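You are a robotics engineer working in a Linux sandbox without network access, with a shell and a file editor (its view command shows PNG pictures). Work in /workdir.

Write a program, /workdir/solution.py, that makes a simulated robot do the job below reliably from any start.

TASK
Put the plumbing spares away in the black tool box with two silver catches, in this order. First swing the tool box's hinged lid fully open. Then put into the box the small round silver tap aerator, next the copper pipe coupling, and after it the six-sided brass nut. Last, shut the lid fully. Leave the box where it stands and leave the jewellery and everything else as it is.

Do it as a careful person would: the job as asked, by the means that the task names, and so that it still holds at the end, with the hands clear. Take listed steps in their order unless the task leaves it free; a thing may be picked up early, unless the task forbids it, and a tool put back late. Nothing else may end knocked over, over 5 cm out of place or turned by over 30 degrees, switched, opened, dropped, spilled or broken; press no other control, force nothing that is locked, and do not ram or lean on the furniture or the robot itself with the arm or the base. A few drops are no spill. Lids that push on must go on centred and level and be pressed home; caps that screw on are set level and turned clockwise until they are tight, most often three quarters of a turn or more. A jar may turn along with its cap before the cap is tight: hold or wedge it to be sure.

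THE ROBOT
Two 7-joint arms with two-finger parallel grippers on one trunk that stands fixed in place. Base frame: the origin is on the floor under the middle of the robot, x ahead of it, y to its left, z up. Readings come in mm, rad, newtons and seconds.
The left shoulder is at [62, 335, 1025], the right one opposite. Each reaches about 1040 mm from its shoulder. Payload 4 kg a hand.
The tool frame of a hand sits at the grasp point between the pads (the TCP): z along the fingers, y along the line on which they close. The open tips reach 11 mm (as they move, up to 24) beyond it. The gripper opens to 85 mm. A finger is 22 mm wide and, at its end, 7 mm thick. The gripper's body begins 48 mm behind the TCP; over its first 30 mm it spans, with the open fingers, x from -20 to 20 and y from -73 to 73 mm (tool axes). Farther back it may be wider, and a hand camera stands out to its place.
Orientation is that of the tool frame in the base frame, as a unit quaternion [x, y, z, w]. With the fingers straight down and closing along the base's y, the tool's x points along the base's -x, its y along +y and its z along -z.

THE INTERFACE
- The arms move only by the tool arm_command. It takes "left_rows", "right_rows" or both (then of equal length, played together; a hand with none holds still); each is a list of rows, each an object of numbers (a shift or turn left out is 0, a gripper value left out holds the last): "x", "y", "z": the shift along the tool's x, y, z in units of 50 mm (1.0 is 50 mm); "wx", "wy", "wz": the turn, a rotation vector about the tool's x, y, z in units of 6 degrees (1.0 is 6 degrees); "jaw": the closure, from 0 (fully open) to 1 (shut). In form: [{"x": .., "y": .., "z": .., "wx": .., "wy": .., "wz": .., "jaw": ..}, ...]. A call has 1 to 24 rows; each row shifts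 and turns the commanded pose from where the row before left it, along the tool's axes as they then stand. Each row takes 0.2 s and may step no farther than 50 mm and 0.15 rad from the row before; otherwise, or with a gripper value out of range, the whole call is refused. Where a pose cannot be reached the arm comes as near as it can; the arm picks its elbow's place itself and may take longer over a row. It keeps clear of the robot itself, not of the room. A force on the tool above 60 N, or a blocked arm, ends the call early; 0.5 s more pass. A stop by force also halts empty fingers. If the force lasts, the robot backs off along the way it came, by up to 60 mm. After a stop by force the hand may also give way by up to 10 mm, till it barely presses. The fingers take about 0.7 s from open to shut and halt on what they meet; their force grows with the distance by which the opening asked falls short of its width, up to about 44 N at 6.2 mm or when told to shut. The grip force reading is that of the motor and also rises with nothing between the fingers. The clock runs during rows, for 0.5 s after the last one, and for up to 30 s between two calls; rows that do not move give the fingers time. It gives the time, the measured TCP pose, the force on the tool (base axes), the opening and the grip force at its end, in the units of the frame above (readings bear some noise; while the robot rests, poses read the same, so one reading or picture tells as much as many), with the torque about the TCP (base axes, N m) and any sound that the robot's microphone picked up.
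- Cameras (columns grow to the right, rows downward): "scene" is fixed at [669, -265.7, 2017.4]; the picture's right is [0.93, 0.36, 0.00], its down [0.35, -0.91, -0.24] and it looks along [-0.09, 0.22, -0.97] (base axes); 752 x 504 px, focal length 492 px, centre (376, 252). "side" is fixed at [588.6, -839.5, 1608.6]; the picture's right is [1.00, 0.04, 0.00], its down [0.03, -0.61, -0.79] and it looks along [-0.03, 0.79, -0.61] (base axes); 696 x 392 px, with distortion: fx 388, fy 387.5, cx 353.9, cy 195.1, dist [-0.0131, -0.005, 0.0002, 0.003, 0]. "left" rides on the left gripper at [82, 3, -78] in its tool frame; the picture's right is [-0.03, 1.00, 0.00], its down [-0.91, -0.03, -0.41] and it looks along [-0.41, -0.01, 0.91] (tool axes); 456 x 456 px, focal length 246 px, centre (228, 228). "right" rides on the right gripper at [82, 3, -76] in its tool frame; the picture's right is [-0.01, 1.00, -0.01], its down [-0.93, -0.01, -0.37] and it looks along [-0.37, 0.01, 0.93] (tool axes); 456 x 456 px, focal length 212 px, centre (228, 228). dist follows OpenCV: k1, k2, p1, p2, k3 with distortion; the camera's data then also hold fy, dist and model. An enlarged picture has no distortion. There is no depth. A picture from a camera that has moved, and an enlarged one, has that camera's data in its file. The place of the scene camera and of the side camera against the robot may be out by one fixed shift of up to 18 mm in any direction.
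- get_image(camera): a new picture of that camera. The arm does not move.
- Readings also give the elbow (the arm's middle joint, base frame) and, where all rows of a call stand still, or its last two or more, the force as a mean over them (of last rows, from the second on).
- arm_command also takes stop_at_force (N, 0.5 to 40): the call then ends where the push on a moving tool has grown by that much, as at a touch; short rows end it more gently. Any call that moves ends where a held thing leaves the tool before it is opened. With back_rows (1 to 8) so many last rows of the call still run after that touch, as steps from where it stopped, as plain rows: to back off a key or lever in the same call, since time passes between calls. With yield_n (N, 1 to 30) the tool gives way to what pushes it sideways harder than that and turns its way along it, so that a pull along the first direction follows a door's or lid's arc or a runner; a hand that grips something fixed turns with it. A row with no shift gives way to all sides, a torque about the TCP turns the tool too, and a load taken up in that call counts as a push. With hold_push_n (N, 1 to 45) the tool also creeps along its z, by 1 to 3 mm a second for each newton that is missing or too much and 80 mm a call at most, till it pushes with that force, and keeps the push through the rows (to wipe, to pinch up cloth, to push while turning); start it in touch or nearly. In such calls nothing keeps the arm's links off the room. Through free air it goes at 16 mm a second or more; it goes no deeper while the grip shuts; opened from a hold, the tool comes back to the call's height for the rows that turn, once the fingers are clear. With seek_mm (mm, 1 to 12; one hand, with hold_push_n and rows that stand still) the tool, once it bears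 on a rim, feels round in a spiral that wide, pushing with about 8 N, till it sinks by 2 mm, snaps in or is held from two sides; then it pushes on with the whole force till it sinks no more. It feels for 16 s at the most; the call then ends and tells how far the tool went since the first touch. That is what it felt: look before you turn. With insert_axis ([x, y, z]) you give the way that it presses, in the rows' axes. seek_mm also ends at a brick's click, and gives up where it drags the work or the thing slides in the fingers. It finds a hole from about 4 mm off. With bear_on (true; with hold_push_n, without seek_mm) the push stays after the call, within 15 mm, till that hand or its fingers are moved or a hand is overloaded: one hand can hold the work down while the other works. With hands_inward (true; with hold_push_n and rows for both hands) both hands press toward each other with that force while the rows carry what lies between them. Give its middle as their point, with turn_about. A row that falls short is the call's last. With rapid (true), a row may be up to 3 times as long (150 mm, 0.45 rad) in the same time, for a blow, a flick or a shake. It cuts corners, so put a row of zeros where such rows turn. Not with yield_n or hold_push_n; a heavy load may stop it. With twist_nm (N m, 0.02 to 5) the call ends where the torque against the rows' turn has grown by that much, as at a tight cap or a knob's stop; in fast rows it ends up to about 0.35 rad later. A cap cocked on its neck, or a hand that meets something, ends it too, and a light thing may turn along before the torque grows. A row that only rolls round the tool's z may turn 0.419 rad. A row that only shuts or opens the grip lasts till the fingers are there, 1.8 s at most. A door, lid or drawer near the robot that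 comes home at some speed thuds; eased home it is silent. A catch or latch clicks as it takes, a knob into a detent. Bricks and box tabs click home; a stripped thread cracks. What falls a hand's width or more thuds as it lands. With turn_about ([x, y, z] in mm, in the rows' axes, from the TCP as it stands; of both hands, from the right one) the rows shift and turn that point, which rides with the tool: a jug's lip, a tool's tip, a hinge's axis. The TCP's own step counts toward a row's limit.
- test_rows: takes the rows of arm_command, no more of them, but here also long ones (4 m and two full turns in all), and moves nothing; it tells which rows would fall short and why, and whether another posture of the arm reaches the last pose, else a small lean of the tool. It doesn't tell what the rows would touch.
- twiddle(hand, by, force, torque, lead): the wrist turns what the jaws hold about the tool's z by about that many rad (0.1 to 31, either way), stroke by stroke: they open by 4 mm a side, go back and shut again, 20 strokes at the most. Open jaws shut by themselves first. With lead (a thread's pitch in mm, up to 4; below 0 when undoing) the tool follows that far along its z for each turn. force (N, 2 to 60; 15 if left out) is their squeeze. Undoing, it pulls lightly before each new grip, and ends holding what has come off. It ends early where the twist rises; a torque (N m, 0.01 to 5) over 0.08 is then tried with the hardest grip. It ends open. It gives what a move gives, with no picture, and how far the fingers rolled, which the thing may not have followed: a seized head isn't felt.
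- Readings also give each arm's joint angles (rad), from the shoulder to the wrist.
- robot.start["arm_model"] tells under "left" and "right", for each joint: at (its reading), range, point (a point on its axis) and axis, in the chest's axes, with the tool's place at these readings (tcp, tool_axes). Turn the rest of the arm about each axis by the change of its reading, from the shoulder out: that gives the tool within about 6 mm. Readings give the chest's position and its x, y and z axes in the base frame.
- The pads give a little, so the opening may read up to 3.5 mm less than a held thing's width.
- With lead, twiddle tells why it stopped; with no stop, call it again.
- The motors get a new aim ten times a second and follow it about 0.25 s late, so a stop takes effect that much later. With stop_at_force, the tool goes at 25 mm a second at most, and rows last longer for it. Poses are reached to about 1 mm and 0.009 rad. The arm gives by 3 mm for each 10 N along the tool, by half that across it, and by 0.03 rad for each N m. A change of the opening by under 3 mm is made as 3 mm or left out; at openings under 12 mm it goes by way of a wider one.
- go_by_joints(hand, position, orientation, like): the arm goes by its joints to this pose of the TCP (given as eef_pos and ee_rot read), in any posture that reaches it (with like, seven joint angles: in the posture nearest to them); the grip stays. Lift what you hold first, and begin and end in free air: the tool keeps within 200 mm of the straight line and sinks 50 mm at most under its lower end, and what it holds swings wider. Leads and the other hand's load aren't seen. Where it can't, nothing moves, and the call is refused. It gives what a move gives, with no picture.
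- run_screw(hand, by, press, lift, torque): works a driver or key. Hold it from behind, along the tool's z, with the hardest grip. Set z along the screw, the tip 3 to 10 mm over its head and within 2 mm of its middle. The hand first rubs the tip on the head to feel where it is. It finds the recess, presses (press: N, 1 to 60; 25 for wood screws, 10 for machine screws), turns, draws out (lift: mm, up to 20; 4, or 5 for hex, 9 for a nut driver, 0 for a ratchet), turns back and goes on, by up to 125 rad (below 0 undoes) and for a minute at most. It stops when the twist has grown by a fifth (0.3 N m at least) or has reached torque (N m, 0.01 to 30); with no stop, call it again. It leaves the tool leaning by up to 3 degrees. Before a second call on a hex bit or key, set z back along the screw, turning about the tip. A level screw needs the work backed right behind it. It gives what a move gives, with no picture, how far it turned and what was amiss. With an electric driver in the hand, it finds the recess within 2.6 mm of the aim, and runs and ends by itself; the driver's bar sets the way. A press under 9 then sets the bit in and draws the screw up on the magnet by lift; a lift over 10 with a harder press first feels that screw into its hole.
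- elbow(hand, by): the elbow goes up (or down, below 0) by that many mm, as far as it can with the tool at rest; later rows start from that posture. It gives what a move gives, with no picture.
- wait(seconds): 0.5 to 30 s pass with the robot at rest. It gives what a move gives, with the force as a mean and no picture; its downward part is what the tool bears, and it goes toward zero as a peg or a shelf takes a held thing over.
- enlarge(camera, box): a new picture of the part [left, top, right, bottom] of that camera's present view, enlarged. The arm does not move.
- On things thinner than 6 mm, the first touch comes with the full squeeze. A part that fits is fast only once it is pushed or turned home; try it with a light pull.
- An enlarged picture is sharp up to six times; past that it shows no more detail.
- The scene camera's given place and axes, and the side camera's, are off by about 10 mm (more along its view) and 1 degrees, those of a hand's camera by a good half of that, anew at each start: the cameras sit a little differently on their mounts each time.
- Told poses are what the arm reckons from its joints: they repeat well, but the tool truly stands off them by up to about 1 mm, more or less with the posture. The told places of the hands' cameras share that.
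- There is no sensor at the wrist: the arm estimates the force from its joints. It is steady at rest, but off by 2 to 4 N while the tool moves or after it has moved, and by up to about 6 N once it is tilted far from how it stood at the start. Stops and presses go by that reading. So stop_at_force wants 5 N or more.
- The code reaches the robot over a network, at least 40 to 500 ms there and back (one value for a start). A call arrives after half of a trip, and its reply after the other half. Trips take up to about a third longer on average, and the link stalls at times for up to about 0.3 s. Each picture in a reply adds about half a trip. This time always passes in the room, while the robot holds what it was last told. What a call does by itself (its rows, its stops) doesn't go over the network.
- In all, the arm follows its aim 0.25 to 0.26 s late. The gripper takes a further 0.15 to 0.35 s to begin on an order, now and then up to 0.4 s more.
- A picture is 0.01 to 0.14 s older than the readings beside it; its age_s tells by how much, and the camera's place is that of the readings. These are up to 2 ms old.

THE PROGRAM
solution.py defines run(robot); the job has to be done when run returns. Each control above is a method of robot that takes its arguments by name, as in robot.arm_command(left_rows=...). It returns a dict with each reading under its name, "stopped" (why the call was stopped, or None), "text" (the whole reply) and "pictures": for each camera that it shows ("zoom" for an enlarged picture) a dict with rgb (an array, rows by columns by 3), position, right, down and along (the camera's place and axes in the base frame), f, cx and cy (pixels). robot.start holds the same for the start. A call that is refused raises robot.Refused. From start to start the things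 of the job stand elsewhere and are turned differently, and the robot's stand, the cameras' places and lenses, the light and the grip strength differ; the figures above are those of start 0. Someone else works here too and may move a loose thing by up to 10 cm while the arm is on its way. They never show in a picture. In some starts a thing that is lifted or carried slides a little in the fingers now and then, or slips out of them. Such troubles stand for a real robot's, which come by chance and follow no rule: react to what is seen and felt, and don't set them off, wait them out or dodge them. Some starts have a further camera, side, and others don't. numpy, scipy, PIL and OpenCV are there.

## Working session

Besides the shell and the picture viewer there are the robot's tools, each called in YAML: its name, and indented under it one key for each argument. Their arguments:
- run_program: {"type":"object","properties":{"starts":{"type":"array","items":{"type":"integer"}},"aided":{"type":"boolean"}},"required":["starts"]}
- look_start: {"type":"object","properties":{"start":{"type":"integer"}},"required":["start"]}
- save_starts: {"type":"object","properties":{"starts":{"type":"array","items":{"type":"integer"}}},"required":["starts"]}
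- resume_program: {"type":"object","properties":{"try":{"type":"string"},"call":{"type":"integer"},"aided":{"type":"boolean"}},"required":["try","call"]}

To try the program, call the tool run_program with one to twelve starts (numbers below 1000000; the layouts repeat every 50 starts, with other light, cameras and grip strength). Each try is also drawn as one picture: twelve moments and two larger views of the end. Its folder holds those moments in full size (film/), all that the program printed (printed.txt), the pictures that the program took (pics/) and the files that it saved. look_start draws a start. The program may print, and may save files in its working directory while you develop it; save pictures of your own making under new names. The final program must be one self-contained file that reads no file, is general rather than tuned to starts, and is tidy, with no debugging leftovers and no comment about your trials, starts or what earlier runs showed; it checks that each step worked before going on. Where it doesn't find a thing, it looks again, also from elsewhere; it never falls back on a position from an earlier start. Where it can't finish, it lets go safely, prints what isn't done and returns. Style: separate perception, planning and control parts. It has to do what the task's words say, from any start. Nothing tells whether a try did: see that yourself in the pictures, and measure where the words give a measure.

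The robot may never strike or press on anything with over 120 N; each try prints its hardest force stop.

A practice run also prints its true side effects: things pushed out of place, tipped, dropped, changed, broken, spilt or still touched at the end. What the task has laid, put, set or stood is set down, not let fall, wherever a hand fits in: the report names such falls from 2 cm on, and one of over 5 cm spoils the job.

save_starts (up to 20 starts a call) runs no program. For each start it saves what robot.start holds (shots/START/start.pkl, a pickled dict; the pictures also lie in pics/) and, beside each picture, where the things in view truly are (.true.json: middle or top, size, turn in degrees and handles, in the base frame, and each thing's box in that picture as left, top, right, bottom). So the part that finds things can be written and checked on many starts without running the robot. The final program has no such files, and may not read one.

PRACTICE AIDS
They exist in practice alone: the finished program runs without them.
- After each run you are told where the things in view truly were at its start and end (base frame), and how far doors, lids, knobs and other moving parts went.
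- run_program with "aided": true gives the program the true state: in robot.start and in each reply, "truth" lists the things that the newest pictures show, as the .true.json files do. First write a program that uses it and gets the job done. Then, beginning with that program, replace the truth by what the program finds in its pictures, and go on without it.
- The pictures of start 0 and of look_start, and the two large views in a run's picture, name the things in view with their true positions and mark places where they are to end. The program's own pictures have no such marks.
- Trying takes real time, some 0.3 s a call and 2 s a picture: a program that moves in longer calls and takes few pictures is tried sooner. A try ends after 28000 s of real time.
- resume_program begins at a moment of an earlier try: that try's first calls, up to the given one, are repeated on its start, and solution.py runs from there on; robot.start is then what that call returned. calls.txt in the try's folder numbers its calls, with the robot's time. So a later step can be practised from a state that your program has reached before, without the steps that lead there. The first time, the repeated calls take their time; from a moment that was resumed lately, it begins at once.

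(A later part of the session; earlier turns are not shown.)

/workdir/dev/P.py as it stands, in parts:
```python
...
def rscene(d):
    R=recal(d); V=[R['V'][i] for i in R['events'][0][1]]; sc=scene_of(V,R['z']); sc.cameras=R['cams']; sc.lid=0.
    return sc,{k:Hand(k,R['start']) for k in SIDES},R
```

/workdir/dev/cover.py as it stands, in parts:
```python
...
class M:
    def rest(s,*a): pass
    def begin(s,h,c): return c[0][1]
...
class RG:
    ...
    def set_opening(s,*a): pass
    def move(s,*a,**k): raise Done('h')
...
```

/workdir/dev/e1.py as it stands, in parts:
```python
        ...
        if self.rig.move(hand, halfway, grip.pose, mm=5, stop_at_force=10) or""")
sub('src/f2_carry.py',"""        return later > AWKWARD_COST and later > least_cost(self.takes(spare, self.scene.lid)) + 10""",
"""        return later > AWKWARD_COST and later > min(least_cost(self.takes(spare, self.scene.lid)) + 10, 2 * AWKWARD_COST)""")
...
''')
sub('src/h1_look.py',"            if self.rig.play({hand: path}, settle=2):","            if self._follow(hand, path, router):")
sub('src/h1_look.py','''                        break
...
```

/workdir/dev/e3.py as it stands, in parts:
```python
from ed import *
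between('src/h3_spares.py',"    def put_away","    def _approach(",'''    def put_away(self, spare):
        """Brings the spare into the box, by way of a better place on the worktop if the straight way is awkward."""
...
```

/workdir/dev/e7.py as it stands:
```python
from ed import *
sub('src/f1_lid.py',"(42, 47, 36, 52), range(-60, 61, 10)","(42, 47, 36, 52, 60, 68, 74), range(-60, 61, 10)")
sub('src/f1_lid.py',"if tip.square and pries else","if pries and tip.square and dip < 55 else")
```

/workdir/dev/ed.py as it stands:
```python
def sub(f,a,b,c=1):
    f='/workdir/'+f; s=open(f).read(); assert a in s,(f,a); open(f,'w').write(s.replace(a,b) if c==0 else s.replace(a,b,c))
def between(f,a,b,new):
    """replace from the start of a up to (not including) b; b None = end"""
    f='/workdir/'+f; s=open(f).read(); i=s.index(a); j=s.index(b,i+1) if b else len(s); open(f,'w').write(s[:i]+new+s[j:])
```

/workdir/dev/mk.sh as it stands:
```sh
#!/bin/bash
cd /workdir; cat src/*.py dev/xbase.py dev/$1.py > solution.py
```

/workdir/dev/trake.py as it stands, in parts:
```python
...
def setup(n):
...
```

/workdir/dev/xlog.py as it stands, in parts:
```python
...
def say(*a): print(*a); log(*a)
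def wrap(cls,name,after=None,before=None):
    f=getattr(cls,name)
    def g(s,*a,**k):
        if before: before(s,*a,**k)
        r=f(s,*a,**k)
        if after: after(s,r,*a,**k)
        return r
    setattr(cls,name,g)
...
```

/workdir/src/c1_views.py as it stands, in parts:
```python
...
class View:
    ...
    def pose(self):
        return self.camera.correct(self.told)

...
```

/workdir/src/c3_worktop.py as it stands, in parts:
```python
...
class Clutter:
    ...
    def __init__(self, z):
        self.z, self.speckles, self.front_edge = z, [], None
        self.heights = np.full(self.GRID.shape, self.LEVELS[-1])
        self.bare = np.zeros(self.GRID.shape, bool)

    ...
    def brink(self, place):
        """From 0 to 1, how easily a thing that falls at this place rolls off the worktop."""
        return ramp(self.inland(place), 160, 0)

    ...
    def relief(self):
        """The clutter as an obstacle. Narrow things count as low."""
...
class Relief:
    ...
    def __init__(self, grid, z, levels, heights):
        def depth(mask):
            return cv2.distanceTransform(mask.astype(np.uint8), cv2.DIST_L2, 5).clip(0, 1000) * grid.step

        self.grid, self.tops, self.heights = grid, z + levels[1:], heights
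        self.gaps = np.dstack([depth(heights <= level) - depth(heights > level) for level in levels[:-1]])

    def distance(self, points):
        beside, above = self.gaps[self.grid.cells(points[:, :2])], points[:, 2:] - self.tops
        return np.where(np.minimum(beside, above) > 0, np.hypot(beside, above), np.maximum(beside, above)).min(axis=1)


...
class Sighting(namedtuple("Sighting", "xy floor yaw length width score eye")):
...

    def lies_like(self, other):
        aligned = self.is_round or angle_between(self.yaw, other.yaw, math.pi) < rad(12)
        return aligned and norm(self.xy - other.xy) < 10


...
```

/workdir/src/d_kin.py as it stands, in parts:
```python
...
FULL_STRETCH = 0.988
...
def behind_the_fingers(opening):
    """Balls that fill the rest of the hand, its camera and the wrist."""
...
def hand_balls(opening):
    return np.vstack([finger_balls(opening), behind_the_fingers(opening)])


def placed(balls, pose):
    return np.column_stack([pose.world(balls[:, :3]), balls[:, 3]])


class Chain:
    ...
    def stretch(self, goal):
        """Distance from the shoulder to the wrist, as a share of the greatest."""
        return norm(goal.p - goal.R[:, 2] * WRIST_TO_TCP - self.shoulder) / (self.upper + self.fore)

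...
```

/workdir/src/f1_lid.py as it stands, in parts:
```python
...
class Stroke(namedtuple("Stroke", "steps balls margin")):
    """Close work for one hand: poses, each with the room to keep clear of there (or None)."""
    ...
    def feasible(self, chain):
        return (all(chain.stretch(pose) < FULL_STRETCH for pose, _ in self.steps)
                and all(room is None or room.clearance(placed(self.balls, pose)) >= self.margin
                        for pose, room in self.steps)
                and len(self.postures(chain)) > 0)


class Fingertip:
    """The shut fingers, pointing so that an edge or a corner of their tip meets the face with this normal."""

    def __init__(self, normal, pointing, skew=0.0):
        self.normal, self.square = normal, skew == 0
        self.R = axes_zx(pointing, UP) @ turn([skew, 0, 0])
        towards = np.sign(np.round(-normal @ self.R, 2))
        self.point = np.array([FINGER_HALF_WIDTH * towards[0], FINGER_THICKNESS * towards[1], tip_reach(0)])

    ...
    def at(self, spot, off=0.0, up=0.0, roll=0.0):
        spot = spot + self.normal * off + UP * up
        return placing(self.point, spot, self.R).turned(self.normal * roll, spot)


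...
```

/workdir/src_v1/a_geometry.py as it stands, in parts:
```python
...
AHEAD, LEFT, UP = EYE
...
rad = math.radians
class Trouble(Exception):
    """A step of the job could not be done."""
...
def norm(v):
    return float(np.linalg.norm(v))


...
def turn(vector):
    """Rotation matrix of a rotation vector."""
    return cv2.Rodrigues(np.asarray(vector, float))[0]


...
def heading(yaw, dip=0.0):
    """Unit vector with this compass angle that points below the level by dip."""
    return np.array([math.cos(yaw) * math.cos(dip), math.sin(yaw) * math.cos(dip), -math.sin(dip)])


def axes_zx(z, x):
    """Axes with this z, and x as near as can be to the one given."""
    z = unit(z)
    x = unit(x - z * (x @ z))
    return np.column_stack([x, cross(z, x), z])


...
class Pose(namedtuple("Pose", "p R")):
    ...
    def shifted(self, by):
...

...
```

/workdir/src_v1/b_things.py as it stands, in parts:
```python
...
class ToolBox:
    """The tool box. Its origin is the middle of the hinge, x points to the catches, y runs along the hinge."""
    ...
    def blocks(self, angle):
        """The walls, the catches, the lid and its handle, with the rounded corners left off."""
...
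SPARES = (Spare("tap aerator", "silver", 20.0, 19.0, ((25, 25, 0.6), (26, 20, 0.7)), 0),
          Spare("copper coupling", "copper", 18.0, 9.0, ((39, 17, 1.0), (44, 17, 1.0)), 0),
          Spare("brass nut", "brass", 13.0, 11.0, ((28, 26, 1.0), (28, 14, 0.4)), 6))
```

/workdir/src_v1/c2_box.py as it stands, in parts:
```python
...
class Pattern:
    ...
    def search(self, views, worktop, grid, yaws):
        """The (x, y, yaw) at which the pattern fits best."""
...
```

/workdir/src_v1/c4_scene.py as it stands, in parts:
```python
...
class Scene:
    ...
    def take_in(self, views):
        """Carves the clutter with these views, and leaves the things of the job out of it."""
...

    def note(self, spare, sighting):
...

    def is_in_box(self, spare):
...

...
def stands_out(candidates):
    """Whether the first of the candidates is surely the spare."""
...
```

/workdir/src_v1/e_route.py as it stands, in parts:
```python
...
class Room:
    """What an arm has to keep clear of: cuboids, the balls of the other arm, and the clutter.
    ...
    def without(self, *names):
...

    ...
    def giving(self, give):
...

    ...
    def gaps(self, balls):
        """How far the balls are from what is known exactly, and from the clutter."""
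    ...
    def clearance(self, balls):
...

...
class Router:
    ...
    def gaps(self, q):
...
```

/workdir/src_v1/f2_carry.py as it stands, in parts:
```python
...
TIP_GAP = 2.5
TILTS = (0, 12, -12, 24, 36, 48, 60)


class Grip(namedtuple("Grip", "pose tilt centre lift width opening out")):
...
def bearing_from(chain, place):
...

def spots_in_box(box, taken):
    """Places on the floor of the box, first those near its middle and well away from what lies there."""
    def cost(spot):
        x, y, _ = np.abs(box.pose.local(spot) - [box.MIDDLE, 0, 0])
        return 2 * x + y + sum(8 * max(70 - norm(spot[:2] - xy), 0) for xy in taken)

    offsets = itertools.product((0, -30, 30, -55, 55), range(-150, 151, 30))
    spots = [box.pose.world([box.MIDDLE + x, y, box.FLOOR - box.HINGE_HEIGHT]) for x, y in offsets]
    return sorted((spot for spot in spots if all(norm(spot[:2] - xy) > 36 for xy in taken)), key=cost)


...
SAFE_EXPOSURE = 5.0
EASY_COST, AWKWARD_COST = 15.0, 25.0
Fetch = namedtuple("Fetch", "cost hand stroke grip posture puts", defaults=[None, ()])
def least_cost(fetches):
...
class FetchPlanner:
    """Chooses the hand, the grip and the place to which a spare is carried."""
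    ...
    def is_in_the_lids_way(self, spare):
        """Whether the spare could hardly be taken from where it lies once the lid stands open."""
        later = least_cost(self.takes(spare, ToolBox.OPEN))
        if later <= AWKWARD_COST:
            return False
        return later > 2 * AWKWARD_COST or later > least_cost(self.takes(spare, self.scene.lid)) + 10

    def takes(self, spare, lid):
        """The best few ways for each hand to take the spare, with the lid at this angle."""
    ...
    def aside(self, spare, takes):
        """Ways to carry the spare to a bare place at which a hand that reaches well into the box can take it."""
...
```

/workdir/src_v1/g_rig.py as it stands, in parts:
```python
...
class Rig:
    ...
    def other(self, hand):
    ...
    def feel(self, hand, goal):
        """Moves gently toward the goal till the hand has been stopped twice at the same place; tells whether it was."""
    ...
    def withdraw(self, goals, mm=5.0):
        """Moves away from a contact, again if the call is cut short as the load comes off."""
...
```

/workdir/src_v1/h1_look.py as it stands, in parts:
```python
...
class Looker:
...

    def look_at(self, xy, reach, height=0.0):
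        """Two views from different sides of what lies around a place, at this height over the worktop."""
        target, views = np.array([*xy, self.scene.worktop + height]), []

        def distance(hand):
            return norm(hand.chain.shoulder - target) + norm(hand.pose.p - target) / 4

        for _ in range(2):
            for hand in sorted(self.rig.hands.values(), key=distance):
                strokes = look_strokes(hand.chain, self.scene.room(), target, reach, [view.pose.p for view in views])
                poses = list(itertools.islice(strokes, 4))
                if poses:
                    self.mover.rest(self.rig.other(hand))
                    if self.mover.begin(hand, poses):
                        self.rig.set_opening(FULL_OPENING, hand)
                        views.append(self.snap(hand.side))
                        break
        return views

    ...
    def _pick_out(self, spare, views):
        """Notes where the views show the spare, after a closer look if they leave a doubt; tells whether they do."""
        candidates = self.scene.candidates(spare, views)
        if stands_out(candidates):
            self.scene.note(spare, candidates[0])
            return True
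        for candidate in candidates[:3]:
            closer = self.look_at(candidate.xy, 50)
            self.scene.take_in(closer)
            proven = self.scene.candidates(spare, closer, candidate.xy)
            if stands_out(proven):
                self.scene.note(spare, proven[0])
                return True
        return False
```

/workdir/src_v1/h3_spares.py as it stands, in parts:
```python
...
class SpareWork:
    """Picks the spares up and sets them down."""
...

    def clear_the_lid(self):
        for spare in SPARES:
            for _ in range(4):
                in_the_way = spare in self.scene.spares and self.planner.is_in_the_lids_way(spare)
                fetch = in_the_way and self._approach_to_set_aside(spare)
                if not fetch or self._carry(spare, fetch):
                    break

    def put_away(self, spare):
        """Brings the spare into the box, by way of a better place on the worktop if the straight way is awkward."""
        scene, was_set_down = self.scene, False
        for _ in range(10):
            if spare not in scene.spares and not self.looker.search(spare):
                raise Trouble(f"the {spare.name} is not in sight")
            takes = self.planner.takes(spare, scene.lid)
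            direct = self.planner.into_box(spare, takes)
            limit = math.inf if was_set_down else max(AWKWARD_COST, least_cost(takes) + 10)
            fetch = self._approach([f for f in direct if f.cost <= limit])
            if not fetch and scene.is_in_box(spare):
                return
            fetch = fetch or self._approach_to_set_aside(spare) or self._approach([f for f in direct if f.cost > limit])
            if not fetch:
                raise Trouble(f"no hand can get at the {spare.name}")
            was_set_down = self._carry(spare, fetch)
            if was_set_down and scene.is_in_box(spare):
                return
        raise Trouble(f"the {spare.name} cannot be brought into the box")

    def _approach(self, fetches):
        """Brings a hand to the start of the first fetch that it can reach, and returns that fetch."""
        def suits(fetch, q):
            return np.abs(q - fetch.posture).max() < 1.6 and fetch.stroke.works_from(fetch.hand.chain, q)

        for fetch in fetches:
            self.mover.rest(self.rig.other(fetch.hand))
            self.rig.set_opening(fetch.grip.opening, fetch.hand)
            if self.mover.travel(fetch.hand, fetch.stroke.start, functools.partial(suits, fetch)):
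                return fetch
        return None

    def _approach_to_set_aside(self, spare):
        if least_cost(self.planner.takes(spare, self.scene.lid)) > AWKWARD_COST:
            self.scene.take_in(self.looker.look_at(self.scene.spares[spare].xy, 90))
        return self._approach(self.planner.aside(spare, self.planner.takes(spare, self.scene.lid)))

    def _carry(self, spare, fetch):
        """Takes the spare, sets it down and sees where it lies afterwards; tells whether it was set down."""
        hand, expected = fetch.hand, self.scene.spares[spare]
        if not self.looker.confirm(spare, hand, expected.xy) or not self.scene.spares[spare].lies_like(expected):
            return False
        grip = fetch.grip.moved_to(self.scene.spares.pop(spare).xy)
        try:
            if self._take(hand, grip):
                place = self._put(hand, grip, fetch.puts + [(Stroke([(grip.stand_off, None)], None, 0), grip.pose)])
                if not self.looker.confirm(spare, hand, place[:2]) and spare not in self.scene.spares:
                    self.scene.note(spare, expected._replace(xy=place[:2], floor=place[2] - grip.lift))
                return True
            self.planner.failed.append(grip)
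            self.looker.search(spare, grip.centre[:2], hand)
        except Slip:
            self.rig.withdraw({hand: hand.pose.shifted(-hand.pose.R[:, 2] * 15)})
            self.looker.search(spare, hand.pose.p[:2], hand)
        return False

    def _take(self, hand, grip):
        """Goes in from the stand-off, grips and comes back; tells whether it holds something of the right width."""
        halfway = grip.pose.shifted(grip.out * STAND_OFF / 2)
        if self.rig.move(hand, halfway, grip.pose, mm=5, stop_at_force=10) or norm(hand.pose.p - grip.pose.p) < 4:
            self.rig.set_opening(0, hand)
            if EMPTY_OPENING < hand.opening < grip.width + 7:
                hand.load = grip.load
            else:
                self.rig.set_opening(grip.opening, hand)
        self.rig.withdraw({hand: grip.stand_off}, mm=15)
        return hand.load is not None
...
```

```bash
cd /workdir/dev && export OMP_NUM_THREADS=1 OPENBLAS_NUM_THREADS=1 && rm -rf ../src_bak6 && cp -r ../src ../src_bak6 && python3 - <<'E'
from ed import *
sub('src/f1_lid.py','''    def __init__(self, normal, pointing, skew=0.0):
        self.normal, self.square = normal, skew == 0
        self.R = axes_zx(pointing, UP) @ turn([skew, 0, 0])
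''','''    def __init__(self, normal, pointing, skew=0.0, spin=0.0):
        self.normal, self.square = normal, skew == 0
        self.R = axes_zx(pointing, UP) @ turn([skew, 0, spin])
''')
sub('src/c3_worktop.py','''    def lies_like(self, other):
''','''    def extent(self, bearing):
        """Its size through the middle along this bearing."""
        return 1 / math.hypot(math.cos(bearing - self.yaw) / self.length, math.sin(bearing - self.yaw) / self.width)

    def lies_like(self, other):
''')
sub('src/f2_carry.py','''def spots_in_box(box, taken):
''','''def rake_strokes(chain, room, spare, sighting):
    """Ways to hook the shut fingers over the spare and draw it back along the worktop, the roomiest first."""
    room, balls, choices = room.without(spare.name), behind_the_fingers(0), []
    beside = room.without("worktop")
    for twist, dip, spin in itertools.product(range(-75, 76, 5), (30, 40, 50, 60), range(-135, 136, 15)):
        bearing = bearing_from(chain, sighting.xy) + rad(twist)
        tip = Fingertip(UP, heading(bearing, rad(dip)), spin=rad(spin))
        hook = np.array([*sighting.xy, sighting.floor]) + heading(bearing) * (sighting.extent(bearing) / 2 + 5)
        if chain.stretch(tip.at(hook)) < FULL_STRETCH:
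            track = np.linspace(hook, hook - heading(bearing) * RAKE_LENGTH, 5)
            drag = [tip.at(spot, spare.height / 2) for spot in track]
            gap = min(beside.clearance(placed(hand_balls(0), pose)) for pose in drag)
            way = [tip.at(spot, RAKE_LIFT) for spot in track[::-1]] + drag
            choices += [(abs(spin) / 100 + abs(dip - 45) / 20 - min(gap, 25), way, (tip, hook))] * (gap > 2)
    for _, way, detail in sorted(choices, key=lambda c: c[0]):
        stroke = Stroke([(pose, room) for pose in way], balls, 2.0)
        if stroke.feasible(chain):
            yield stroke, detail


def spots_in_box(box, taken):
''')
sub('src/f2_carry.py','''TILTS = (0, 12, -12, 24, 36, 48, 60)
''','''TILTS = (0, 12, -12, 24, 36, 48, 60)
RAKE_LENGTH, RAKE_LIFT = 90.0, 32.0
''')
sub('src/f2_carry.py','EASY_COST, AWKWARD_COST = 15.0, 25.0','EASY_COST, AWKWARD_COST, CRAMPED_COST = 15.0, 25.0, 45.0')
sub('src/f2_carry.py','later > 2 * AWKWARD_COST or','later > CRAMPED_COST or')
between('src/h3_spares.py','    def clear_the_lid(self):','    def put_away','''    def clear_the_lid(self):
        for spare in SPARES:
            for _ in range(6):
                in_the_way = spare in self.scene.spares and self.planner.is_in_the_lids_way(spare)
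                if in_the_way and self._draw_out(spare):
                    continue
                fetch = in_the_way and self._approach_to_set_aside(spare)
                if not fetch or self._carry(spare, fetch):
                    break

''')
sub('src/h3_spares.py','''                raise Trouble(f"the {spare.name} is not in sight")
''','''                raise Trouble(f"the {spare.name} is not in sight")
            if not scene.is_in_box(spare) and self._draw_out(spare):
                continue
''')
between('src/h3_spares.py','    def _approach_to_set_aside','    def _carry','''    def _approach_to_set_aside(self, spare):
        return self._approach(self.planner.aside(spare, self.planner.takes(spare, self.scene.lid)))

    def _draw_out(self, spare):
        """Rakes the spare forward if a close look shows no room for the open hand; tells whether it did."""
        scene = self.scene
        if least_cost(self.planner.takes(spare, scene.lid)) <= AWKWARD_COST:
            return False
        scene.take_in(self.looker.look_at(scene.spares[spare].xy, 90))
        if least_cost(self.planner.takes(spare, scene.lid)) <= CRAMPED_COST:
            return False
        sighting = scene.spares[spare]
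        for hand in sorted(self.rig.hands.values(), key=lambda h: norm(h.chain.shoulder[:2] - sighting.xy)):
            strokes = list(itertools.islice(rake_strokes(hand.chain, scene.room().giving(5), spare, sighting), 6))
            if strokes:
                self.mover.rest(self.rig.other(hand))
                self.rig.set_opening(0, hand)
                chosen = self.mover.begin(hand, strokes)
                if chosen:
                    self.looker.search(spare, sighting.xy + self._rake(hand, *chosen)[:2], hand)
                    return True
        return False

    def _rake(self, hand, tip, hook):
        """Reaches over to the hook's place, comes down and draws back to where it began; returns how far it drew."""
        start, over, drawn = hand.aim, tip.at(hook, RAKE_LIFT), np.zeros(3)
        if self.rig.move(hand, over, mm=5, stop_at_force=10):
            self.rig.feel(hand, tip.at(hook, 5))
            self.rig.move(hand, hand.aim.shifted(start.p - over.p - UP), mm=4, stop_at_force=20)
            drawn = hand.pose.p - over.p
        self.rig.withdraw({hand: start})
        return drawn

''')
E
cat > t329c.py <<'E'
from trake import *
_,_,_,_,B=setup(29)
for d in ('048_start329','043_start229','043_start79','038_start129','042_start179'):
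    sc,H,R=rscene(d); n=len(R['events'][0][1]); sc.take_in(R['V'][n:n+2]); sp=SPARES[2]; pl=FetchPlanner(sc,list(H.values()))
    t=time.time(); room=sc.room().giving(5); L=list(itertools.islice(rake_strokes(H['right'].chain,room,sp,sc.spares[sp]),4)); print(d,'take cost',round(least_cost(pl.takes(sp,0.)),1),'%.1fs'%(time.time()-t))
    for s,(tip,hook) in L[:3]:
        b=[placed(hand_balls(0),p) for p,_ in s.steps]
        print('   ',tip.R[:,2].round(2),tip.R[:,0].round(2),np.min([room.without('worktop',sp.name).gaps(x) for x in b],0).round(1),round(min(Room(B).clearance(x) for x in b),1))
    if L:
        s,(tip,hook)=L[0]; old=sc.spares[sp]; sc.note(sp,old._replace(xy=old.xy+(s.start.p-tip.at(hook,RAKE_LIFT).p)[:2]))
        print('    after',sc.spares[sp].xy.round(),least_cost(pl.takes(sp,0.)),least_cost(pl.takes(sp,ToolBox.OPEN)))
E
python3 t329c.py; awk 'length>120' ../src/*.py
cat >> xlog.py <<'E'
wrap(SpareWork,'_rake',lambda s,r,h,tip,hook:say('RAKE',h.side,hook.round(),tip.R[:,2].round(2),r.round()))
E
```

```text
29 [910. -42. 817.] [ 0.01 -1.    0.  ] [[882.0, -252.0, 907.0]] [888.0, -35.0, 823.0]
048_start329 take cost 59.2 1.5s
043_start229 take cost 71.6 1.6s
    [ 0.39  0.66 -0.64] [-0.84 -0.03 -0.54] [ 5.4 -1. ] -4.8
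    [ 0.44  0.75 -0.5 ] [ 0.43 -0.66 -0.61] [ 3.6 -1. ] -10.4
    after [ 844. -114.] 9.00507305578714 9.12507305578714
043_start79 take cost 67.6 1.6s
    [ 0.39  0.66 -0.64] [-0.84 -0.03 -0.54] [ 5.6 -0.6] -3.1
    after [ 843. -113.] 8.166099785272348 8.352763376035334
038_start129 take cost 72.9 1.7s
    [ 0.39  0.66 -0.64] [-0.84 -0.03 -0.54] [ 6. -1.] -4.4
    [ 0.44  0.75 -0.5 ] [ 0.43 -0.66 -0.61] [ 3.3 -2.2] -10.0
    after [ 844. -112.] 6.579346542334632 6.579346542334632
042_start179 take cost 76.3 1.6s
```

```bash
cd /workdir/dev && export OMP_NUM_THREADS=1 OPENBLAS_NUM_THREADS=1 && cat > t329d.py <<'E'
from trake import *
_,_,_,c,B=setup(29)
sc,H,R=rscene('043_start229'); n=len(R['events'][0][1]); sc.take_in(R['V'][n:n+2]); sp=SPARES[2]; room=sc.room().giving(5)
s,(tip,hook)=next(rake_strokes(H['right'].chain,room,sp,sc.spares[sp]))
hb=hand_balls(0)
for p,_ in s.steps:
    b=placed(hb,p); o=[]
    for d in (B[0].distance(b[:,:3])-b[:,3],B[1].distance(b[:,:3])-b[:,3],sc.relief.distance(b[:,:3])-b[:,3],np.min([k.distance(b[:,:3]) for k in sc.box.blocks(0)],0)-b[:,3]):
        o.append((round(float(d.min()),1),hb[d.argmin()].round().astype(int).tolist()))
    print(p.p.round(),*o)
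E
python3 t329d.py
```

```text
29 [910. -42. 817.] [ 0.01 -1.    0.  ] [[882.0, -252.0, 907.0]] [888.0, -35.0, 823.0]
[ 850. -109.  874.] (37.3, [-8, -4, 21, 4]) (43.9, [0, -42, -84, 22]) (39.0, [-38, 0, -105, 25]) (28.7, [9, 52, -62, 11])
[862. -89. 874.] (25.7, [-8, -4, 21, 4]) (51.8, [0, 0, -155, 42]) (29.0, [-9, -44, -53, 11]) (15.3, [9, 52, -62, 11])
[873. -70. 874.] (14.2, [-8, -4, 21, 4]) (56.6, [0, 0, -155, 42]) (18.8, [-8, -4, 21, 4]) (9.3, [9, 52, -62, 11])
[885. -50. 874.] (2.6, [-8, -4, 21, 4]) (62.7, [0, 0, -180, 41]) (7.8, [-38, 0, -105, 25]) (12.0, [0, 42, -84, 22])
[896. -31. 874.] (-4.8, [-38, 0, -105, 25]) (72.3, [0, 0, -180, 41]) (-1.0, [-9, -18, -26, 11]) (5.4, [86, 0, -104, 26])
[896. -31. 849.] (-4.8, [-38, 0, -105, 25]) (63.9, [0, 0, -230, 38]) (-1.0, [-9, -18, -26, 11]) (5.4, [86, 0, -104, 26])
[885. -50. 849.] (2.6, [-8, -4, 21, 4]) (57.6, [0, 0, -180, 41]) (7.8, [-38, 0, -105, 25]) (12.0, [0, 42, -84, 22])
[873. -70. 849.] (14.2, [-8, -4, 21, 4]) (52.0, [0, 0, -180, 41]) (18.8, [-8, -4, 21, 4]) (9.3, [9, 52, -62, 11])
[862. -89. 849.] (25.7, [-8, -4, 21, 4]) (50.3, [0, 0, -155, 42]) (29.0, [-9, -44, -53, 11]) (15.3, [9, 52, -62, 11])
[ 850. -109.  849.] (37.3, [-8, -4, 21, 4]) (43.9, [0, -42, -84, 22]) (39.0, [-38, 0, -105, 25]) (28.7, [9, 52, -62, 11])
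```

```bash
cd /workdir/dev && export OMP_NUM_THREADS=1 OPENBLAS_NUM_THREADS=1 && python3 - <<'E'
from ed import *
between('src/f2_carry.py','def rake_strokes','def spots_in_box','''def rake_strokes(chain, room, spare, sighting):
    """Ways to draw the spare back with a corner of the shut fingers in its bore or behind it, the roomiest first."""
    room, choices = room.without(spare.name), []
    beside = room.without("worktop")
    for twist, dip, spin in itertools.product(range(-75, 76, 3), (30, 40, 50, 60), range(-140, 141, 10)):
        bearing = bearing_from(chain, sighting.xy) + rad(twist)
        tip = Fingertip(UP, heading(bearing, rad(dip)), spin=rad(spin))
        beyond = 0 if sighting.is_round else sighting.extent(bearing) / 2 + 5
        hook = np.array([*sighting.xy, sighting.floor]) + heading(bearing) * beyond
        if chain.stretch(tip.at(hook)) < FULL_STRETCH and beside.clearance(placed(hand_balls(0), tip.at(hook, 9))) > 2:
            track = np.linspace(hook, hook - heading(bearing) * RAKE_LENGTH, 5)
            drag = [tip.at(spot, spare.height / 2) for spot in track]
            gap = min(beside.clearance(placed(hand_balls(0), pose)) for pose in drag)
            way = [tip.at(spot, RAKE_LIFT) for spot in track[::-1]] + drag
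            choices += [(abs(spin) / 100 + abs(dip - 45) / 20 - min(gap, 25), way, (tip, hook))] * (gap > 2)
    for _, way, detail in sorted(choices, key=lambda c: c[0]):
        stroke = Stroke([(pose, room) for pose in way], behind_the_fingers(0), 2.0)
        if stroke.feasible(chain):
            yield stroke, detail


''')
sub('src/h3_spares.py','scene.room().giving(5), spare','scene.room().giving(2), spare')
E
sed -i 's/giving(5)/giving(2)/' t329c.py; python3 t329c.py; awk 'length>120' ../src/*.py
```

```text
29 [910. -42. 817.] [ 0.01 -1.    0.  ] [[882.0, -252.0, 907.0]] [888.0, -35.0, 823.0]
048_start329 take cost 59.2 1.4s
    [ 0.4   0.65 -0.64] [-0.87  0.05 -0.49] [10.1  7. ] 0.1
    [ 0.43  0.63 -0.64] [-0.87  0.09 -0.49] [ 8.5 12.2] 0.2
    [ 0.45  0.74 -0.5 ] [ 0.49 -0.67 -0.56] [8.6 7. ] 0.0
    after [ 845. -112.] 7.343373042016578 8.263373042016578
043_start229 take cost 71.6 1.4s
    [ 0.43  0.63 -0.64] [-0.87  0.09 -0.49] [9.1 8.8] 0.4
    [ 0.4   0.65 -0.64] [-0.87  0.05 -0.49] [10.1  5.8] 0.7
    [ 0.45  0.74 -0.5 ] [ 0.48 -0.67 -0.56] [8.7 6. ] 2.9
    after [ 838. -111.] 6.598012671970562 8.244703101180622
043_start79 take cost 67.6 1.5s
    [ 0.43  0.63 -0.64] [-0.87  0.09 -0.49] [ 8.7 10.2] 2.5
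    [ 0.45  0.74 -0.5 ] [ 0.49 -0.67 -0.56] [8.  7.4] 4.1
    [ 0.4   0.65 -0.64] [-0.87  0.05 -0.49] [10.1  4.2] 2.9
    after [ 837. -109.] 8.445395619439877 8.445395619439877
038_start129 take cost 72.9 1.5s
    [ 0.4   0.65 -0.64] [-0.87  0.05 -0.49] [10.1  7. ] 2.4
    [ 0.43  0.63 -0.64] [-0.87  0.09 -0.49] [8.8 6.8] 1.8
    [ 0.45  0.74 -0.5 ] [ 0.49 -0.67 -0.56] [8.3 5.8] 2.7
    after [ 843. -111.] 6.541230216646926 6.870393631132162
042_start179 take cost 76.3 1.4s
    [ 0.43  0.63 -0.64] [-0.87  0.09 -0.49] [9.9 8. ] 1.5
    [ 0.4   0.65 -0.64] [-0.87  0.05 -0.49] [10.1  7.4] 2.0
    [ 0.36  0.67 -0.64] [-0.87  0.   -0.49] [10.1  3. ] 0.1
    after [ 838. -109.] 6.976905770875842 6.976905770875842
```

```bash
cd /workdir/dev && cat xlog.py > xrake.py && cat >> xrake.py <<'E'

_ctl=SpareWork.clear_the_lid
def ctl(s):
    global AWKWARD_COST,CRAMPED_COST
    if any(least_cost(s.planner.takes(sp,0.))>CRAMPED_COST for sp in SPARES): _ctl(s)
    else:
        AWKWARD_COST=CRAMPED_COST=-1
        for sp in SPARES:
            a=s.scene.spares[sp].xy; r=s._draw_out(sp); print(sp.name,r,(s.scene.spares[sp].xy-a).round())
    raise Trouble('end')
SpareWork.clear_the_lid=ctl
E
./mk.sh xrake
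```

```text
(no output)
```

run_program:
  starts: [329,379,429,309,303]
  aided: true

```text
start 329: the program ran to its end; ended at 193 s after 73 calls; force stops 0; side effects: none; picture: runs/049_start329/film.png
truly, at the start (base frame, mm): tool box lid middle [710.0, 134.0, 983.0], turned to -0.0 degrees (shut 0.0, open 105.0); scaled tap aerator middle [726.0, -181.0, 827.0], turned 77.0 degrees; copper coupling middle [596.0, -296.0, 826.0], turned -144.0 degrees; brass union nut middle [888.0, -35.0, 823.0], turned -85.0 degrees
truly, at the end (base frame, mm): tool box lid middle [710.0, 134.0, 983.0], turned to -0.0 degrees (shut 0.0, open 105.0); scaled tap aerator middle [726.0, -181.0, 827.0], turned 77.0 degrees; copper coupling middle [596.0, -296.0, 826.0], turned -144.0 degrees; brass union nut middle [843.0, -111.0, 823.0], turned -93.0 degrees
truly, parts that move: tool box lid turns from 0 (shut) to 105 (open) degrees: -0 at the start, -0 to -0 on the way, -0 at the end; wax warmer dial turns from 0 (shut) to 100 (open) degrees: 0 at the start, 0 to 0 on the way, 0 at the end; weekly pill box Monday lid turns from 0 (shut) to 110 (open) degrees: 13.8 at the start, 13.8 to 13.8 on the way, 13.8 at the end; weekly pill box Monday lid turns from 0 (shut) to 110 (open) degrees: 20.8 at the start, 20.8 to 20.8 on the way, 20.8 at the end; weekly pill box Saturday lid turns from 0 (shut) to 110 (open) degrees: 16.5 at the start, 16.5 to 16.5 on the way, 16.5 at the end; weekly pill box Friday lid turns from 0 (shut) to 110 (open) degrees: -0 at the start, -0 to -0 on the way, -0 at the end; weekly pill box Thursday lid turns from 0 (shut) to 110 (open) degrees: -0 at the start, -0 to -0 on the way, -0 at the end; weekly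 pill box Wednesday lid turns from 0 (shut) to 110 (open) degrees: -0 at the start, -0 to -0 on the way, -0 at the end
RAKE right [892. -35. 818.] [ 0.4   0.65 -0.64] [0. 0. 0.]
SEARCH brass nut [892.15 -35.35]
RAKE right [890. -36. 818.] [ 0.4   0.65 -0.64] [-46. -78. -26.]
SEARCH brass nut [ 844.27 -113.96]
Stopped: end. Not done: make room for the lid; open the lid; put the tap aerator into the box; put the copper coupling into the box; put the brass nut into the box; shut the lid.

start 379: the program ran to its end; ended at 178 s after 63 calls; force stops 0; side effects: none; picture: runs/049_start379/film.png
truly, at the start (base frame, mm): tool box lid middle [710.0, 134.0, 983.0], turned to -0.0 degrees (shut 0.0, open 105.0); scaled tap aerator middle [726.0, -181.0, 827.0], turned 77.0 degrees; copper coupling middle [596.0, -296.0, 826.0], turned -144.0 degrees; brass union nut middle [888.0, -35.0, 823.0], turned -85.0 degrees
truly, at the end (base frame, mm): tool box lid middle [710.0, 134.0, 983.0], turned to -0.0 degrees (shut 0.0, open 105.0); scaled tap aerator middle [726.0, -181.0, 827.0], turned 77.0 degrees; copper coupling middle [596.0, -296.0, 826.0], turned -144.0 degrees; brass union nut middle [849.0, -92.0, 823.0], turned -69.0 degrees
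truly, parts that move: tool box lid turns from 0 (shut) to 105 (open) degrees: -0 at the start, -0 to -0 on the way, -0 at the end; wax warmer dial turns from 0 (shut) to 100 (open) degrees: 0 at the start, 0 to 0 on the way, 0 at the end; weekly pill box Monday lid turns from 0 (shut) to 110 (open) degrees: 13.8 at the start, 13.8 to 13.8 on the way, 13.8 at the end; weekly pill box Monday lid turns from 0 (shut) to 110 (open) degrees: 20.8 at the start, 20.8 to 20.8 on the way, 20.8 at the end; weekly pill box Saturday lid turns from 0 (shut) to 110 (open) degrees: 16.5 at the start, 16.5 to 16.5 on the way, 16.5 at the end; weekly pill box Friday lid turns from 0 (shut) to 110 (open) degrees: -0 at the start, -0 to -0 on the way, -0 at the end; weekly pill box Thursday lid turns from 0 (shut) to 110 (open) degrees: -0 at the start, -0 to -0 on the way, -0 at the end; weekly pill box Wednesday lid turns from 0 (shut) to 110 (open) degrees: -0 at the start, -0 to -0 on the way, -0 at the end
RAKE right [889. -35. 817.] [ 0.4   0.65 -0.64] [-47. -79. -25.]
SEARCH brass nut [ 842.65 -113.65]
Stopped: end. Not done: make room for the lid; open the lid; put the tap aerator into the box; put the copper coupling into the box; put the brass nut into the box; shut the lid.

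start 429: the program ran to its end; ended at 162 s after 58 calls; force stops 0; side effects: none; picture: runs/049_start429/film.png
truly, at the start (base frame, mm): tool box lid middle [710.0, 134.0, 983.0], turned to -0.0 degrees (shut 0.0, open 105.0); scaled tap aerator middle [726.0, -181.0, 827.0], turned 77.0 degrees; copper coupling middle [596.0, -296.0, 826.0], turned -144.0 degrees; brass union nut middle [888.0, -35.0, 823.0], turned -85.0 degrees
truly, at the end (base frame, mm): tool box lid middle [710.0, 134.0, 983.0], turned to -0.0 degrees (shut 0.0, open 105.0); scaled tap aerator middle [726.0, -181.0, 827.0], turned 77.0 degrees; copper coupling middle [596.0, -296.0, 826.0], turned -144.0 degrees; brass union nut middle [844.0, -109.0, 823.0], turned -81.0 degrees
truly, parts that move: tool box lid turns from 0 (shut) to 105 (open) degrees: -0 at the start, -0 to -0 on the way, -0 at the end; wax warmer dial turns from 0 (shut) to 100 (open) degrees: 0 at the start, 0 to 0 on the way, 0 at the end; weekly pill box Monday lid turns from 0 (shut) to 110 (open) degrees: 13.8 at the start, 13.8 to 13.8 on the way, 13.8 at the end; weekly pill box Monday lid turns from 0 (shut) to 110 (open) degrees: 20.8 at the start, 20.8 to 20.8 on the way, 20.8 at the end; weekly pill box Saturday lid turns from 0 (shut) to 110 (open) degrees: 16.5 at the start, 16.5 to 16.5 on the way, 16.5 at the end; weekly pill box Friday lid turns from 0 (shut) to 110 (open) degrees: -0 at the start, -0 to -0 on the way, -0 at the end; weekly pill box Thursday lid turns from 0 (shut) to 110 (open) degrees: -0 at the start, -0 to -0 on the way, -0 at the end; weekly pill box Wednesday lid turns from 0 (shut) to 110 (open) degrees: -0 at the start, -0 to -0 on the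 way, -0 at the end
RAKE right [888. -36. 816.] [ 0.4   0.65 -0.64] [-45. -78. -23.]
SEARCH brass nut [ 842.35 -113.35]
Stopped: end. Not done: make room for the lid; open the lid; put the tap aerator into the box; put the copper coupling into the box; put the brass nut into the box; shut the lid.

start 309: the program ran to its end; ended at 236 s after 95 calls; force stops 0; side effects: none; picture: runs/049_start309/film.png
truly, at the start (base frame, mm): tool box lid middle [611.0, 333.0, 975.0], turned to -0.0 degrees (shut 0.0, open 105.0); scaled tap aerator middle [847.0, -234.0, 818.0], turned -24.0 degrees; copper coupling middle [759.0, -31.0, 818.0], turned 55.0 degrees; brass union nut middle [826.0, -47.0, 815.0], turned -9.0 degrees
truly, at the end (base frame, mm): tool box lid middle [611.0, 333.0, 975.0], turned to -0.0 degrees (shut 0.0, open 105.0); scaled tap aerator middle [845.0, -232.0, 818.0], turned -21.0 degrees; copper coupling middle [671.0, 2.0, 818.0], turned 66.0 degrees; brass union nut middle [749.0, -4.0, 815.0], turned -15.0 degrees
truly, parts that move: tool box lid turns from 0 (shut) to 105 (open) degrees: -0 at the start, -0 to -0 on the way, -0 at the end; wax warmer dial turns from 0 (shut) to 100 (open) degrees: 0 at the start, 0 to 0 on the way, 0 at the end; heated roller set switch slides from 0 (shut) to 12 (open) mm: -0 at the start, -0 to -0 on the way, -0 at the end; weekly pill box Monday lid turns from 0 (shut) to 110 (open) degrees: -0 at the start, -0 to -0 on the way, -0 at the end; weekly pill box Tuesday lid turns from 0 (shut) to 110 (open) degrees: -0 at the start, -0 to -0 on the way, -0 at the end; weekly pill box Wednesday lid turns from 0 (shut) to 110 (open) degrees: -0 at the start, -0 to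 -0 on the way, -0 at the end; weekly pill box Saturday lid turns from 0 (shut) to 110 (open) degrees: 22 at the start, 22 to 22 on the way, 22 at the end; weekly pill box Thursday lid turns from 0 (shut) to 110 (open) degrees: -0 at the start, -0 to -0 on the way, -0 at the end
RAKE right [ 846. -234.  809.] [ 0.43 -0.64 -0.64] [-50.  75. -13.]
SEARCH tap aerator [ 796.1  -159.71]
tap aerator True [-2.  3.]
RAKE right [772. -37. 809.] [ 0.71 -0.29 -0.64] [-84.  33. -26.]
SEARCH copper coupling [674.88   1.65]
copper coupling True [-88.  35.]
RAKE right [826. -48. 809.] [ 0.55 -0.33 -0.77] [-78.  46. -26.]
SEARCH brass nut [748.22  -1.95]
brass nut True [-77.  43.]
Stopped: end. Not done: make room for the lid; open the lid; put the tap aerator into the box; put the copper coupling into the box; put the brass nut into the box; shut the lid.

start 303: the program ran to its end; ended at 271 s after 93 calls; force stops 0; side effects: none; picture: runs/049_start303/film.png
truly, at the start (base frame, mm): tool box lid middle [692.0, 238.0, 973.0], turned to -0.0 degrees (shut 0.0, open 105.0); scaled tap aerator middle [607.0, -274.0, 816.0], turned -117.0 degrees; copper coupling middle [823.0, -120.0, 815.0], turned 153.0 degrees; brass union nut middle [895.0, 32.0, 813.0], turned 101.0 degrees
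truly, at the end (base frame, mm): tool box lid middle [692.0, 238.0, 973.0], turned to -0.0 degrees (shut 0.0, open 105.0); scaled tap aerator middle [607.0, -274.0, 816.0], turned -116.0 degrees; copper coupling middle [738.0, -74.0, 815.0], turned 143.0 degrees; brass union nut middle [814.0, 0.0, 813.0], turned 103.0 degrees
truly, parts that move: tool box lid turns from 0 (shut) to 105 (open) degrees: -0 at the start, -0 to -0 on the way, -0 at the end; wax warmer dial turns from 0 (shut) to 100 (open) degrees: 0 at the start, 0 to 0 on the way, 0 at the end; heated roller set switch slides from 0 (shut) to 12 (open) mm: -0 at the start, -0 to -0 on the way, -0 at the end; weekly pill box Monday lid turns from 0 (shut) to 110 (open) degrees: 14.6 at the start, -0 to 14.6 on the way, 14.6 at the end; weekly pill box Tuesday lid turns from 0 (shut) to 110 (open) degrees: -0 at the start, -0 to 21.4 on the way, -0 at the end; weekly pill box Wednesday lid turns from 0 (shut) to 110 (open) degrees: -0 at the start, -0 to -0 on the way, -0 at the end; weekly pill box Thursday lid turns from 0 (shut) to 110 (open) degrees: -0 at the start, -0 to -0 on the way, -0 at the end; weekly pill box Thursday lid turns from 0 (shut) to 110 (open) degrees: -0 at the start, -0 to -0 on the way, -0 at the end
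RAKE right [ 606. -274.  806.] [ 0.27 -0.72 -0.64] [-33.  87. -14.]
SEARCH tap aerator [ 572.39 -186.31]
tap aerator True [-0.  0.]
RAKE right [ 845. -130.  806.] [ 0.59 -0.26 -0.77] [-82.  36. -28.]
SEARCH copper coupling [740.71 -83.99]
copper coupling True [-84.  45.]
RAKE left [895.  32. 806.] [ 0.71  0.29 -0.64] [-84. -36. -24.]
SEARCH brass nut [811.36  -3.55]
brass nut True [-81. -32.]
Stopped: end. Not done: make room for the lid; open the lid; put the tap aerator into the box; put the copper coupling into the box; put the brass nut into the box; shut the lid.
```

```bash
cd /workdir/dev && export OMP_NUM_THREADS=1 OPENBLAS_NUM_THREADS=1 && python3 - <<'E'
from ed import *
between('src/f2_carry.py','def rake_strokes','def spots_in_box','''def rake_strokes(chain, scene, spare):
    """Ways to draw the spare back with a corner of the shut fingers behind it or in a nut's bore, the best first."""
    sighting, room, choices = scene.spares[spare], scene.room().giving(2).without(spare.name), []
    beside, hand = room.without("worktop"), hand_balls(0)
    for twist, dip, spin in itertools.product(range(-75, 76, 3), (30, 40, 50, 60), range(-140, 141, 10)):
        bearing = bearing_from(chain, sighting.xy) + rad(twist)
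        tip = Fingertip(UP, heading(bearing, rad(dip)), spin=rad(spin))
        beyond = 0 if spare.corners and sighting.is_round else sighting.extent(bearing) / 2 + 5
        hook = np.array([*sighting.xy, sighting.floor]) + heading(bearing) * beyond
        end = hook - heading(bearing) * RAKE_LENGTH
        if chain.stretch(tip.at(hook)) > FULL_STRETCH or scene.clutter.brink(end) > 0.4:
            continue
        track = np.linspace(hook, end, 5)
        drag = [tip.at(spot, spare.height / 2) for spot in track]
        gap = beside.clearance(np.vstack([placed(hand, pose) for pose in drag]))
        if gap > 2:
            way = [tip.at(spot, RAKE_LIFT) for spot in track[::-1]] + drag
            choices.append((abs(spin) / 100 + abs(dip - 45) / 20 - min(gap, 25), way, (tip, hook)))
    for _, way, detail in sorted(choices, key=lambda c: c[0]):
        stroke = Stroke([(pose, room) for pose in way], behind_the_fingers(0), 2.0)
        if stroke.feasible(chain):
            yield stroke, detail


''')
between('src/h1_look.py','''        for candidate in candidates[:3]:''',None,'''        return any(self.inspect(spare, candidate.xy, 50) for candidate in candidates[:3])


''')
sub('src/h1_look.py','''    def look_at(self, xy, reach, height=0.0):
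''','''    def inspect(self, spare, xy, reach):
        """Looks closely around this place and notes the spare if it lies there; tells whether it does."""
        views = self.look_at(xy, reach)
        self.scene.take_in(views)
        candidates = self.scene.candidates(spare, views, xy)
        if stands_out(candidates):
            self.scene.note(spare, candidates[0])
        return stands_out(candidates)

    def look_at(self, xy, reach, height=0.0):
''')
between('src/h3_spares.py','''        scene.take_in(self.looker.look_at(scene.spares[spare].xy, 90))''','    def _rake','''        self.looker.inspect(spare, scene.spares[spare].xy, 90)
        if least_cost(self.planner.takes(spare, scene.lid)) <= CRAMPED_COST:
            return False
        xy = scene.spares[spare].xy
        for hand in sorted(self.rig.hands.values(), key=lambda h: norm(h.chain.shoulder[:2] - xy)):
            strokes = list(itertools.islice(rake_strokes(hand.chain, scene, spare), 6))
            if strokes:
                self.mover.rest(self.rig.other(hand))
                self.rig.set_opening(0, hand)
                chosen = self.mover.begin(hand, strokes)
                if chosen:
                    self.looker.search(spare, xy + self._rake(hand, *chosen)[:2], hand)
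                    return True
        return False

''')
E
awk 'length>120' ../src/*.py
cd ../runs; for d in 048_start326 048_start339; do echo $d; grep -B2 -A1 'no travel\|^take False' $d/detail.txt | cut -c1-170; done
```

```text
048_start326
  t112 l [826  57 847] f[ 0 -1  1] w38.6 r [ 352 -640 1252] f[-1 -1  1] w85.0
  t114 l [809 116 891] f[ 0 -4  0] w38.6 r [ 352 -640 1252] f[-2 -1  1] w85.0
take False 38.6
SEARCH brass nut [828.19  47.  ]
--
box err [-2.   0.3  0.9] 0.2 lid 105/105.0 moved 4
  t220 l [ 507   71 1240] f[-1  3  0] w44.9 r [ 350 -640 1250] f[1 0 3] w0.0
no travel tap aerator left [ 475. -279.  917.]
ASIDE tap aerator
--
  t316 l [ 349  639 1247] f[-1  4 -1] w44.9 r [ 620 -174  919] f[ 0 -1  1] w40.2
take True 40.2
no travel copper coupling right [ 652.   70. 1013.]
no travel copper coupling right [ 652.   70. 1013.]
no travel copper coupling right [ 614.   90. 1013.]
  t327 l [ 349  639 1247] f[ 1  2 -1] w44.9 r [ 615   91 1013] f[ 1 -2  2] w40.2
048_start339
cand ator [14] [('1.10', [-0.2, -0.4], '25x25')] 13.5
  t244 l [ 350  640 1251] f[0 1 0] w85.3 r [ 588   11 1002] f[ 0 -1  0] w36.0
no travel copper coupling right [ 567. -254.  905.]
ASIDE copper coupling
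no travel copper coupling right [ 554. -242.  909.]
  t257 l [ 350  640 1251] f[0 1 0] w85.3 r [ 588   11 1002] f[ 0 -1  0] w28.1
--
  t357 l [ 350  640 1251] f[ 1  2 -1] w85.3 r [ 590 -330  910] f[ 0  0 -1] w27.7
take True 27.7
no travel brass nut right [ 734.   12. 1005.]
  t367 l [ 350  640 1251] f[-2  1  0] w85.3 r [ 755  -37 1094] f[0 0 3] w27.7
  t369 l [ 350  640 1251] f[-1  2  0] w85.3 r [ 764   14 1004] f[0 0 1] w27.7
  t370 l [ 350  640 1251] f[-1  2  0] w85.3 r [ 763   14 1005] f[0 0 0] w27.7 right hand out of reach, approached as far as the arm can: row 1
no travel brass nut right [ 763.   14. 1005.]
  t372 l [ 350  640 1251] f[-1  2  0] w85.3 r [ 763   16 1005] f[1 0 1] w27.7
```

```bash
cd /workdir/runs; grep -A22 'ASIDE copper' 048_start339/detail.txt | sed 's/l \[[^]]*\] f\[[^]]*\] w[0-9.]* //' | cut -c1-120; grep -B4 '^take False' 048_start326/detail.txt | cut -c1-250; grep -h '^cpu' 048*/detail.txt | tr '\n' ';'
```

```text
ASIDE copper coupling
no travel copper coupling right [ 554. -242.  909.]
  t257 r [ 588   11 1002] f[ 0 -1  0] w28.1
  t264 r [ 410 -343 1162] f[2 0 1] w28.1
  t267 r [ 554 -242  910] f[ 3 -2 -1] w28.1
carry copper coupling right 8 -12  16 27 11
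cand ling [15] [('0.79', [0.5, 0.5], '45x17')] 8.5
  t271 r [ 542 -231  836] f[ 2 -2  2] w27.7
  t273 r [ 542 -231  836] f[ 2 -1  2] w19.1
  t275 r [ 554 -241  910] f[ 1 -1 -2] w19.1
take True 19.1
  t277 r [ 582 -421  910] f[2 1 0] w19.1
  t279 r [ 582 -421  854] f[0 1 0] w19.1
  t281 r [ 582 -420  836] f[-1 -2  2] w19.1
  t283 r [ 582 -420  836] f[ 0 -1  0] w19.1 stopped in row 3 (right hand): the force on the tool changed by as much as w
  t284 r [ 582 -420  836] f[ 0 -1 -1] w33.1
  t286 r [ 582 -420  910] f[ 2 -2  0] w33.1
put at floor 0.2
cand ling [16] [('0.96', [-0.9, -0.1], '45x17')] 8.5
  t296 r [ 582 -420  910] f[ 2 -2  0] w38.2
  t298 r [ 580 -420  909] f[1 0 0] w38.2
carry copper coupling right 7 0  18 38 11
cand ling [17] [('0.98', [-1.3, 0.0], '44x17')] 8.5
  t108 l [825  57 846] f[-2  0  0] w38.6 r [ 352 -640 1252] f[-2 -1  1] w85.0
  t110 l [825  57 847] f[-2  0  0] w0.0 r [ 352 -640 1252] f[-2 -1  2] w85.0
  t112 l [826  57 847] f[ 0 -1  1] w38.6 r [ 352 -640 1252] f[-1 -1  1] w85.0
  t114 l [809 116 891] f[ 0 -4  0] w38.6 r [ 352 -640 1252] f[-2 -1  1] w85.0
take False 38.6
cpu 25 s, 35 pictures;cpu 52 s, 27 pictures;cpu 74 s, 33 pictures;cpu 47 s, 27 pictures;cpu 32 s, 27 pictures;cpu 22 s, 28 pictures;cpu 72 s, 33 pictures;cpu 66 s, 43 pictures;cpu 36 s, 31 pictures;cpu 72 s, 29 pictures;cpu 43 s, 31 pictures;cpu 47 s, 29 pictures;
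```

```bash
cd /workdir/dev && python3 - <<'E'
from ed import *
sub('src/h3_spares.py','''        for fetch in fetches:
            self.mover.rest(self.rig.other(fetch.hand))
''','''        for afresh, fetch in itertools.product((False, True), fetches):
            self.mover.rest(self.rig.other(fetch.hand))
            if afresh:
                self.mover.rest(fetch.hand)
''')
E
./mk.sh xlog; awk 'length>120' ../src/*.py
```

```text
(no output)
```

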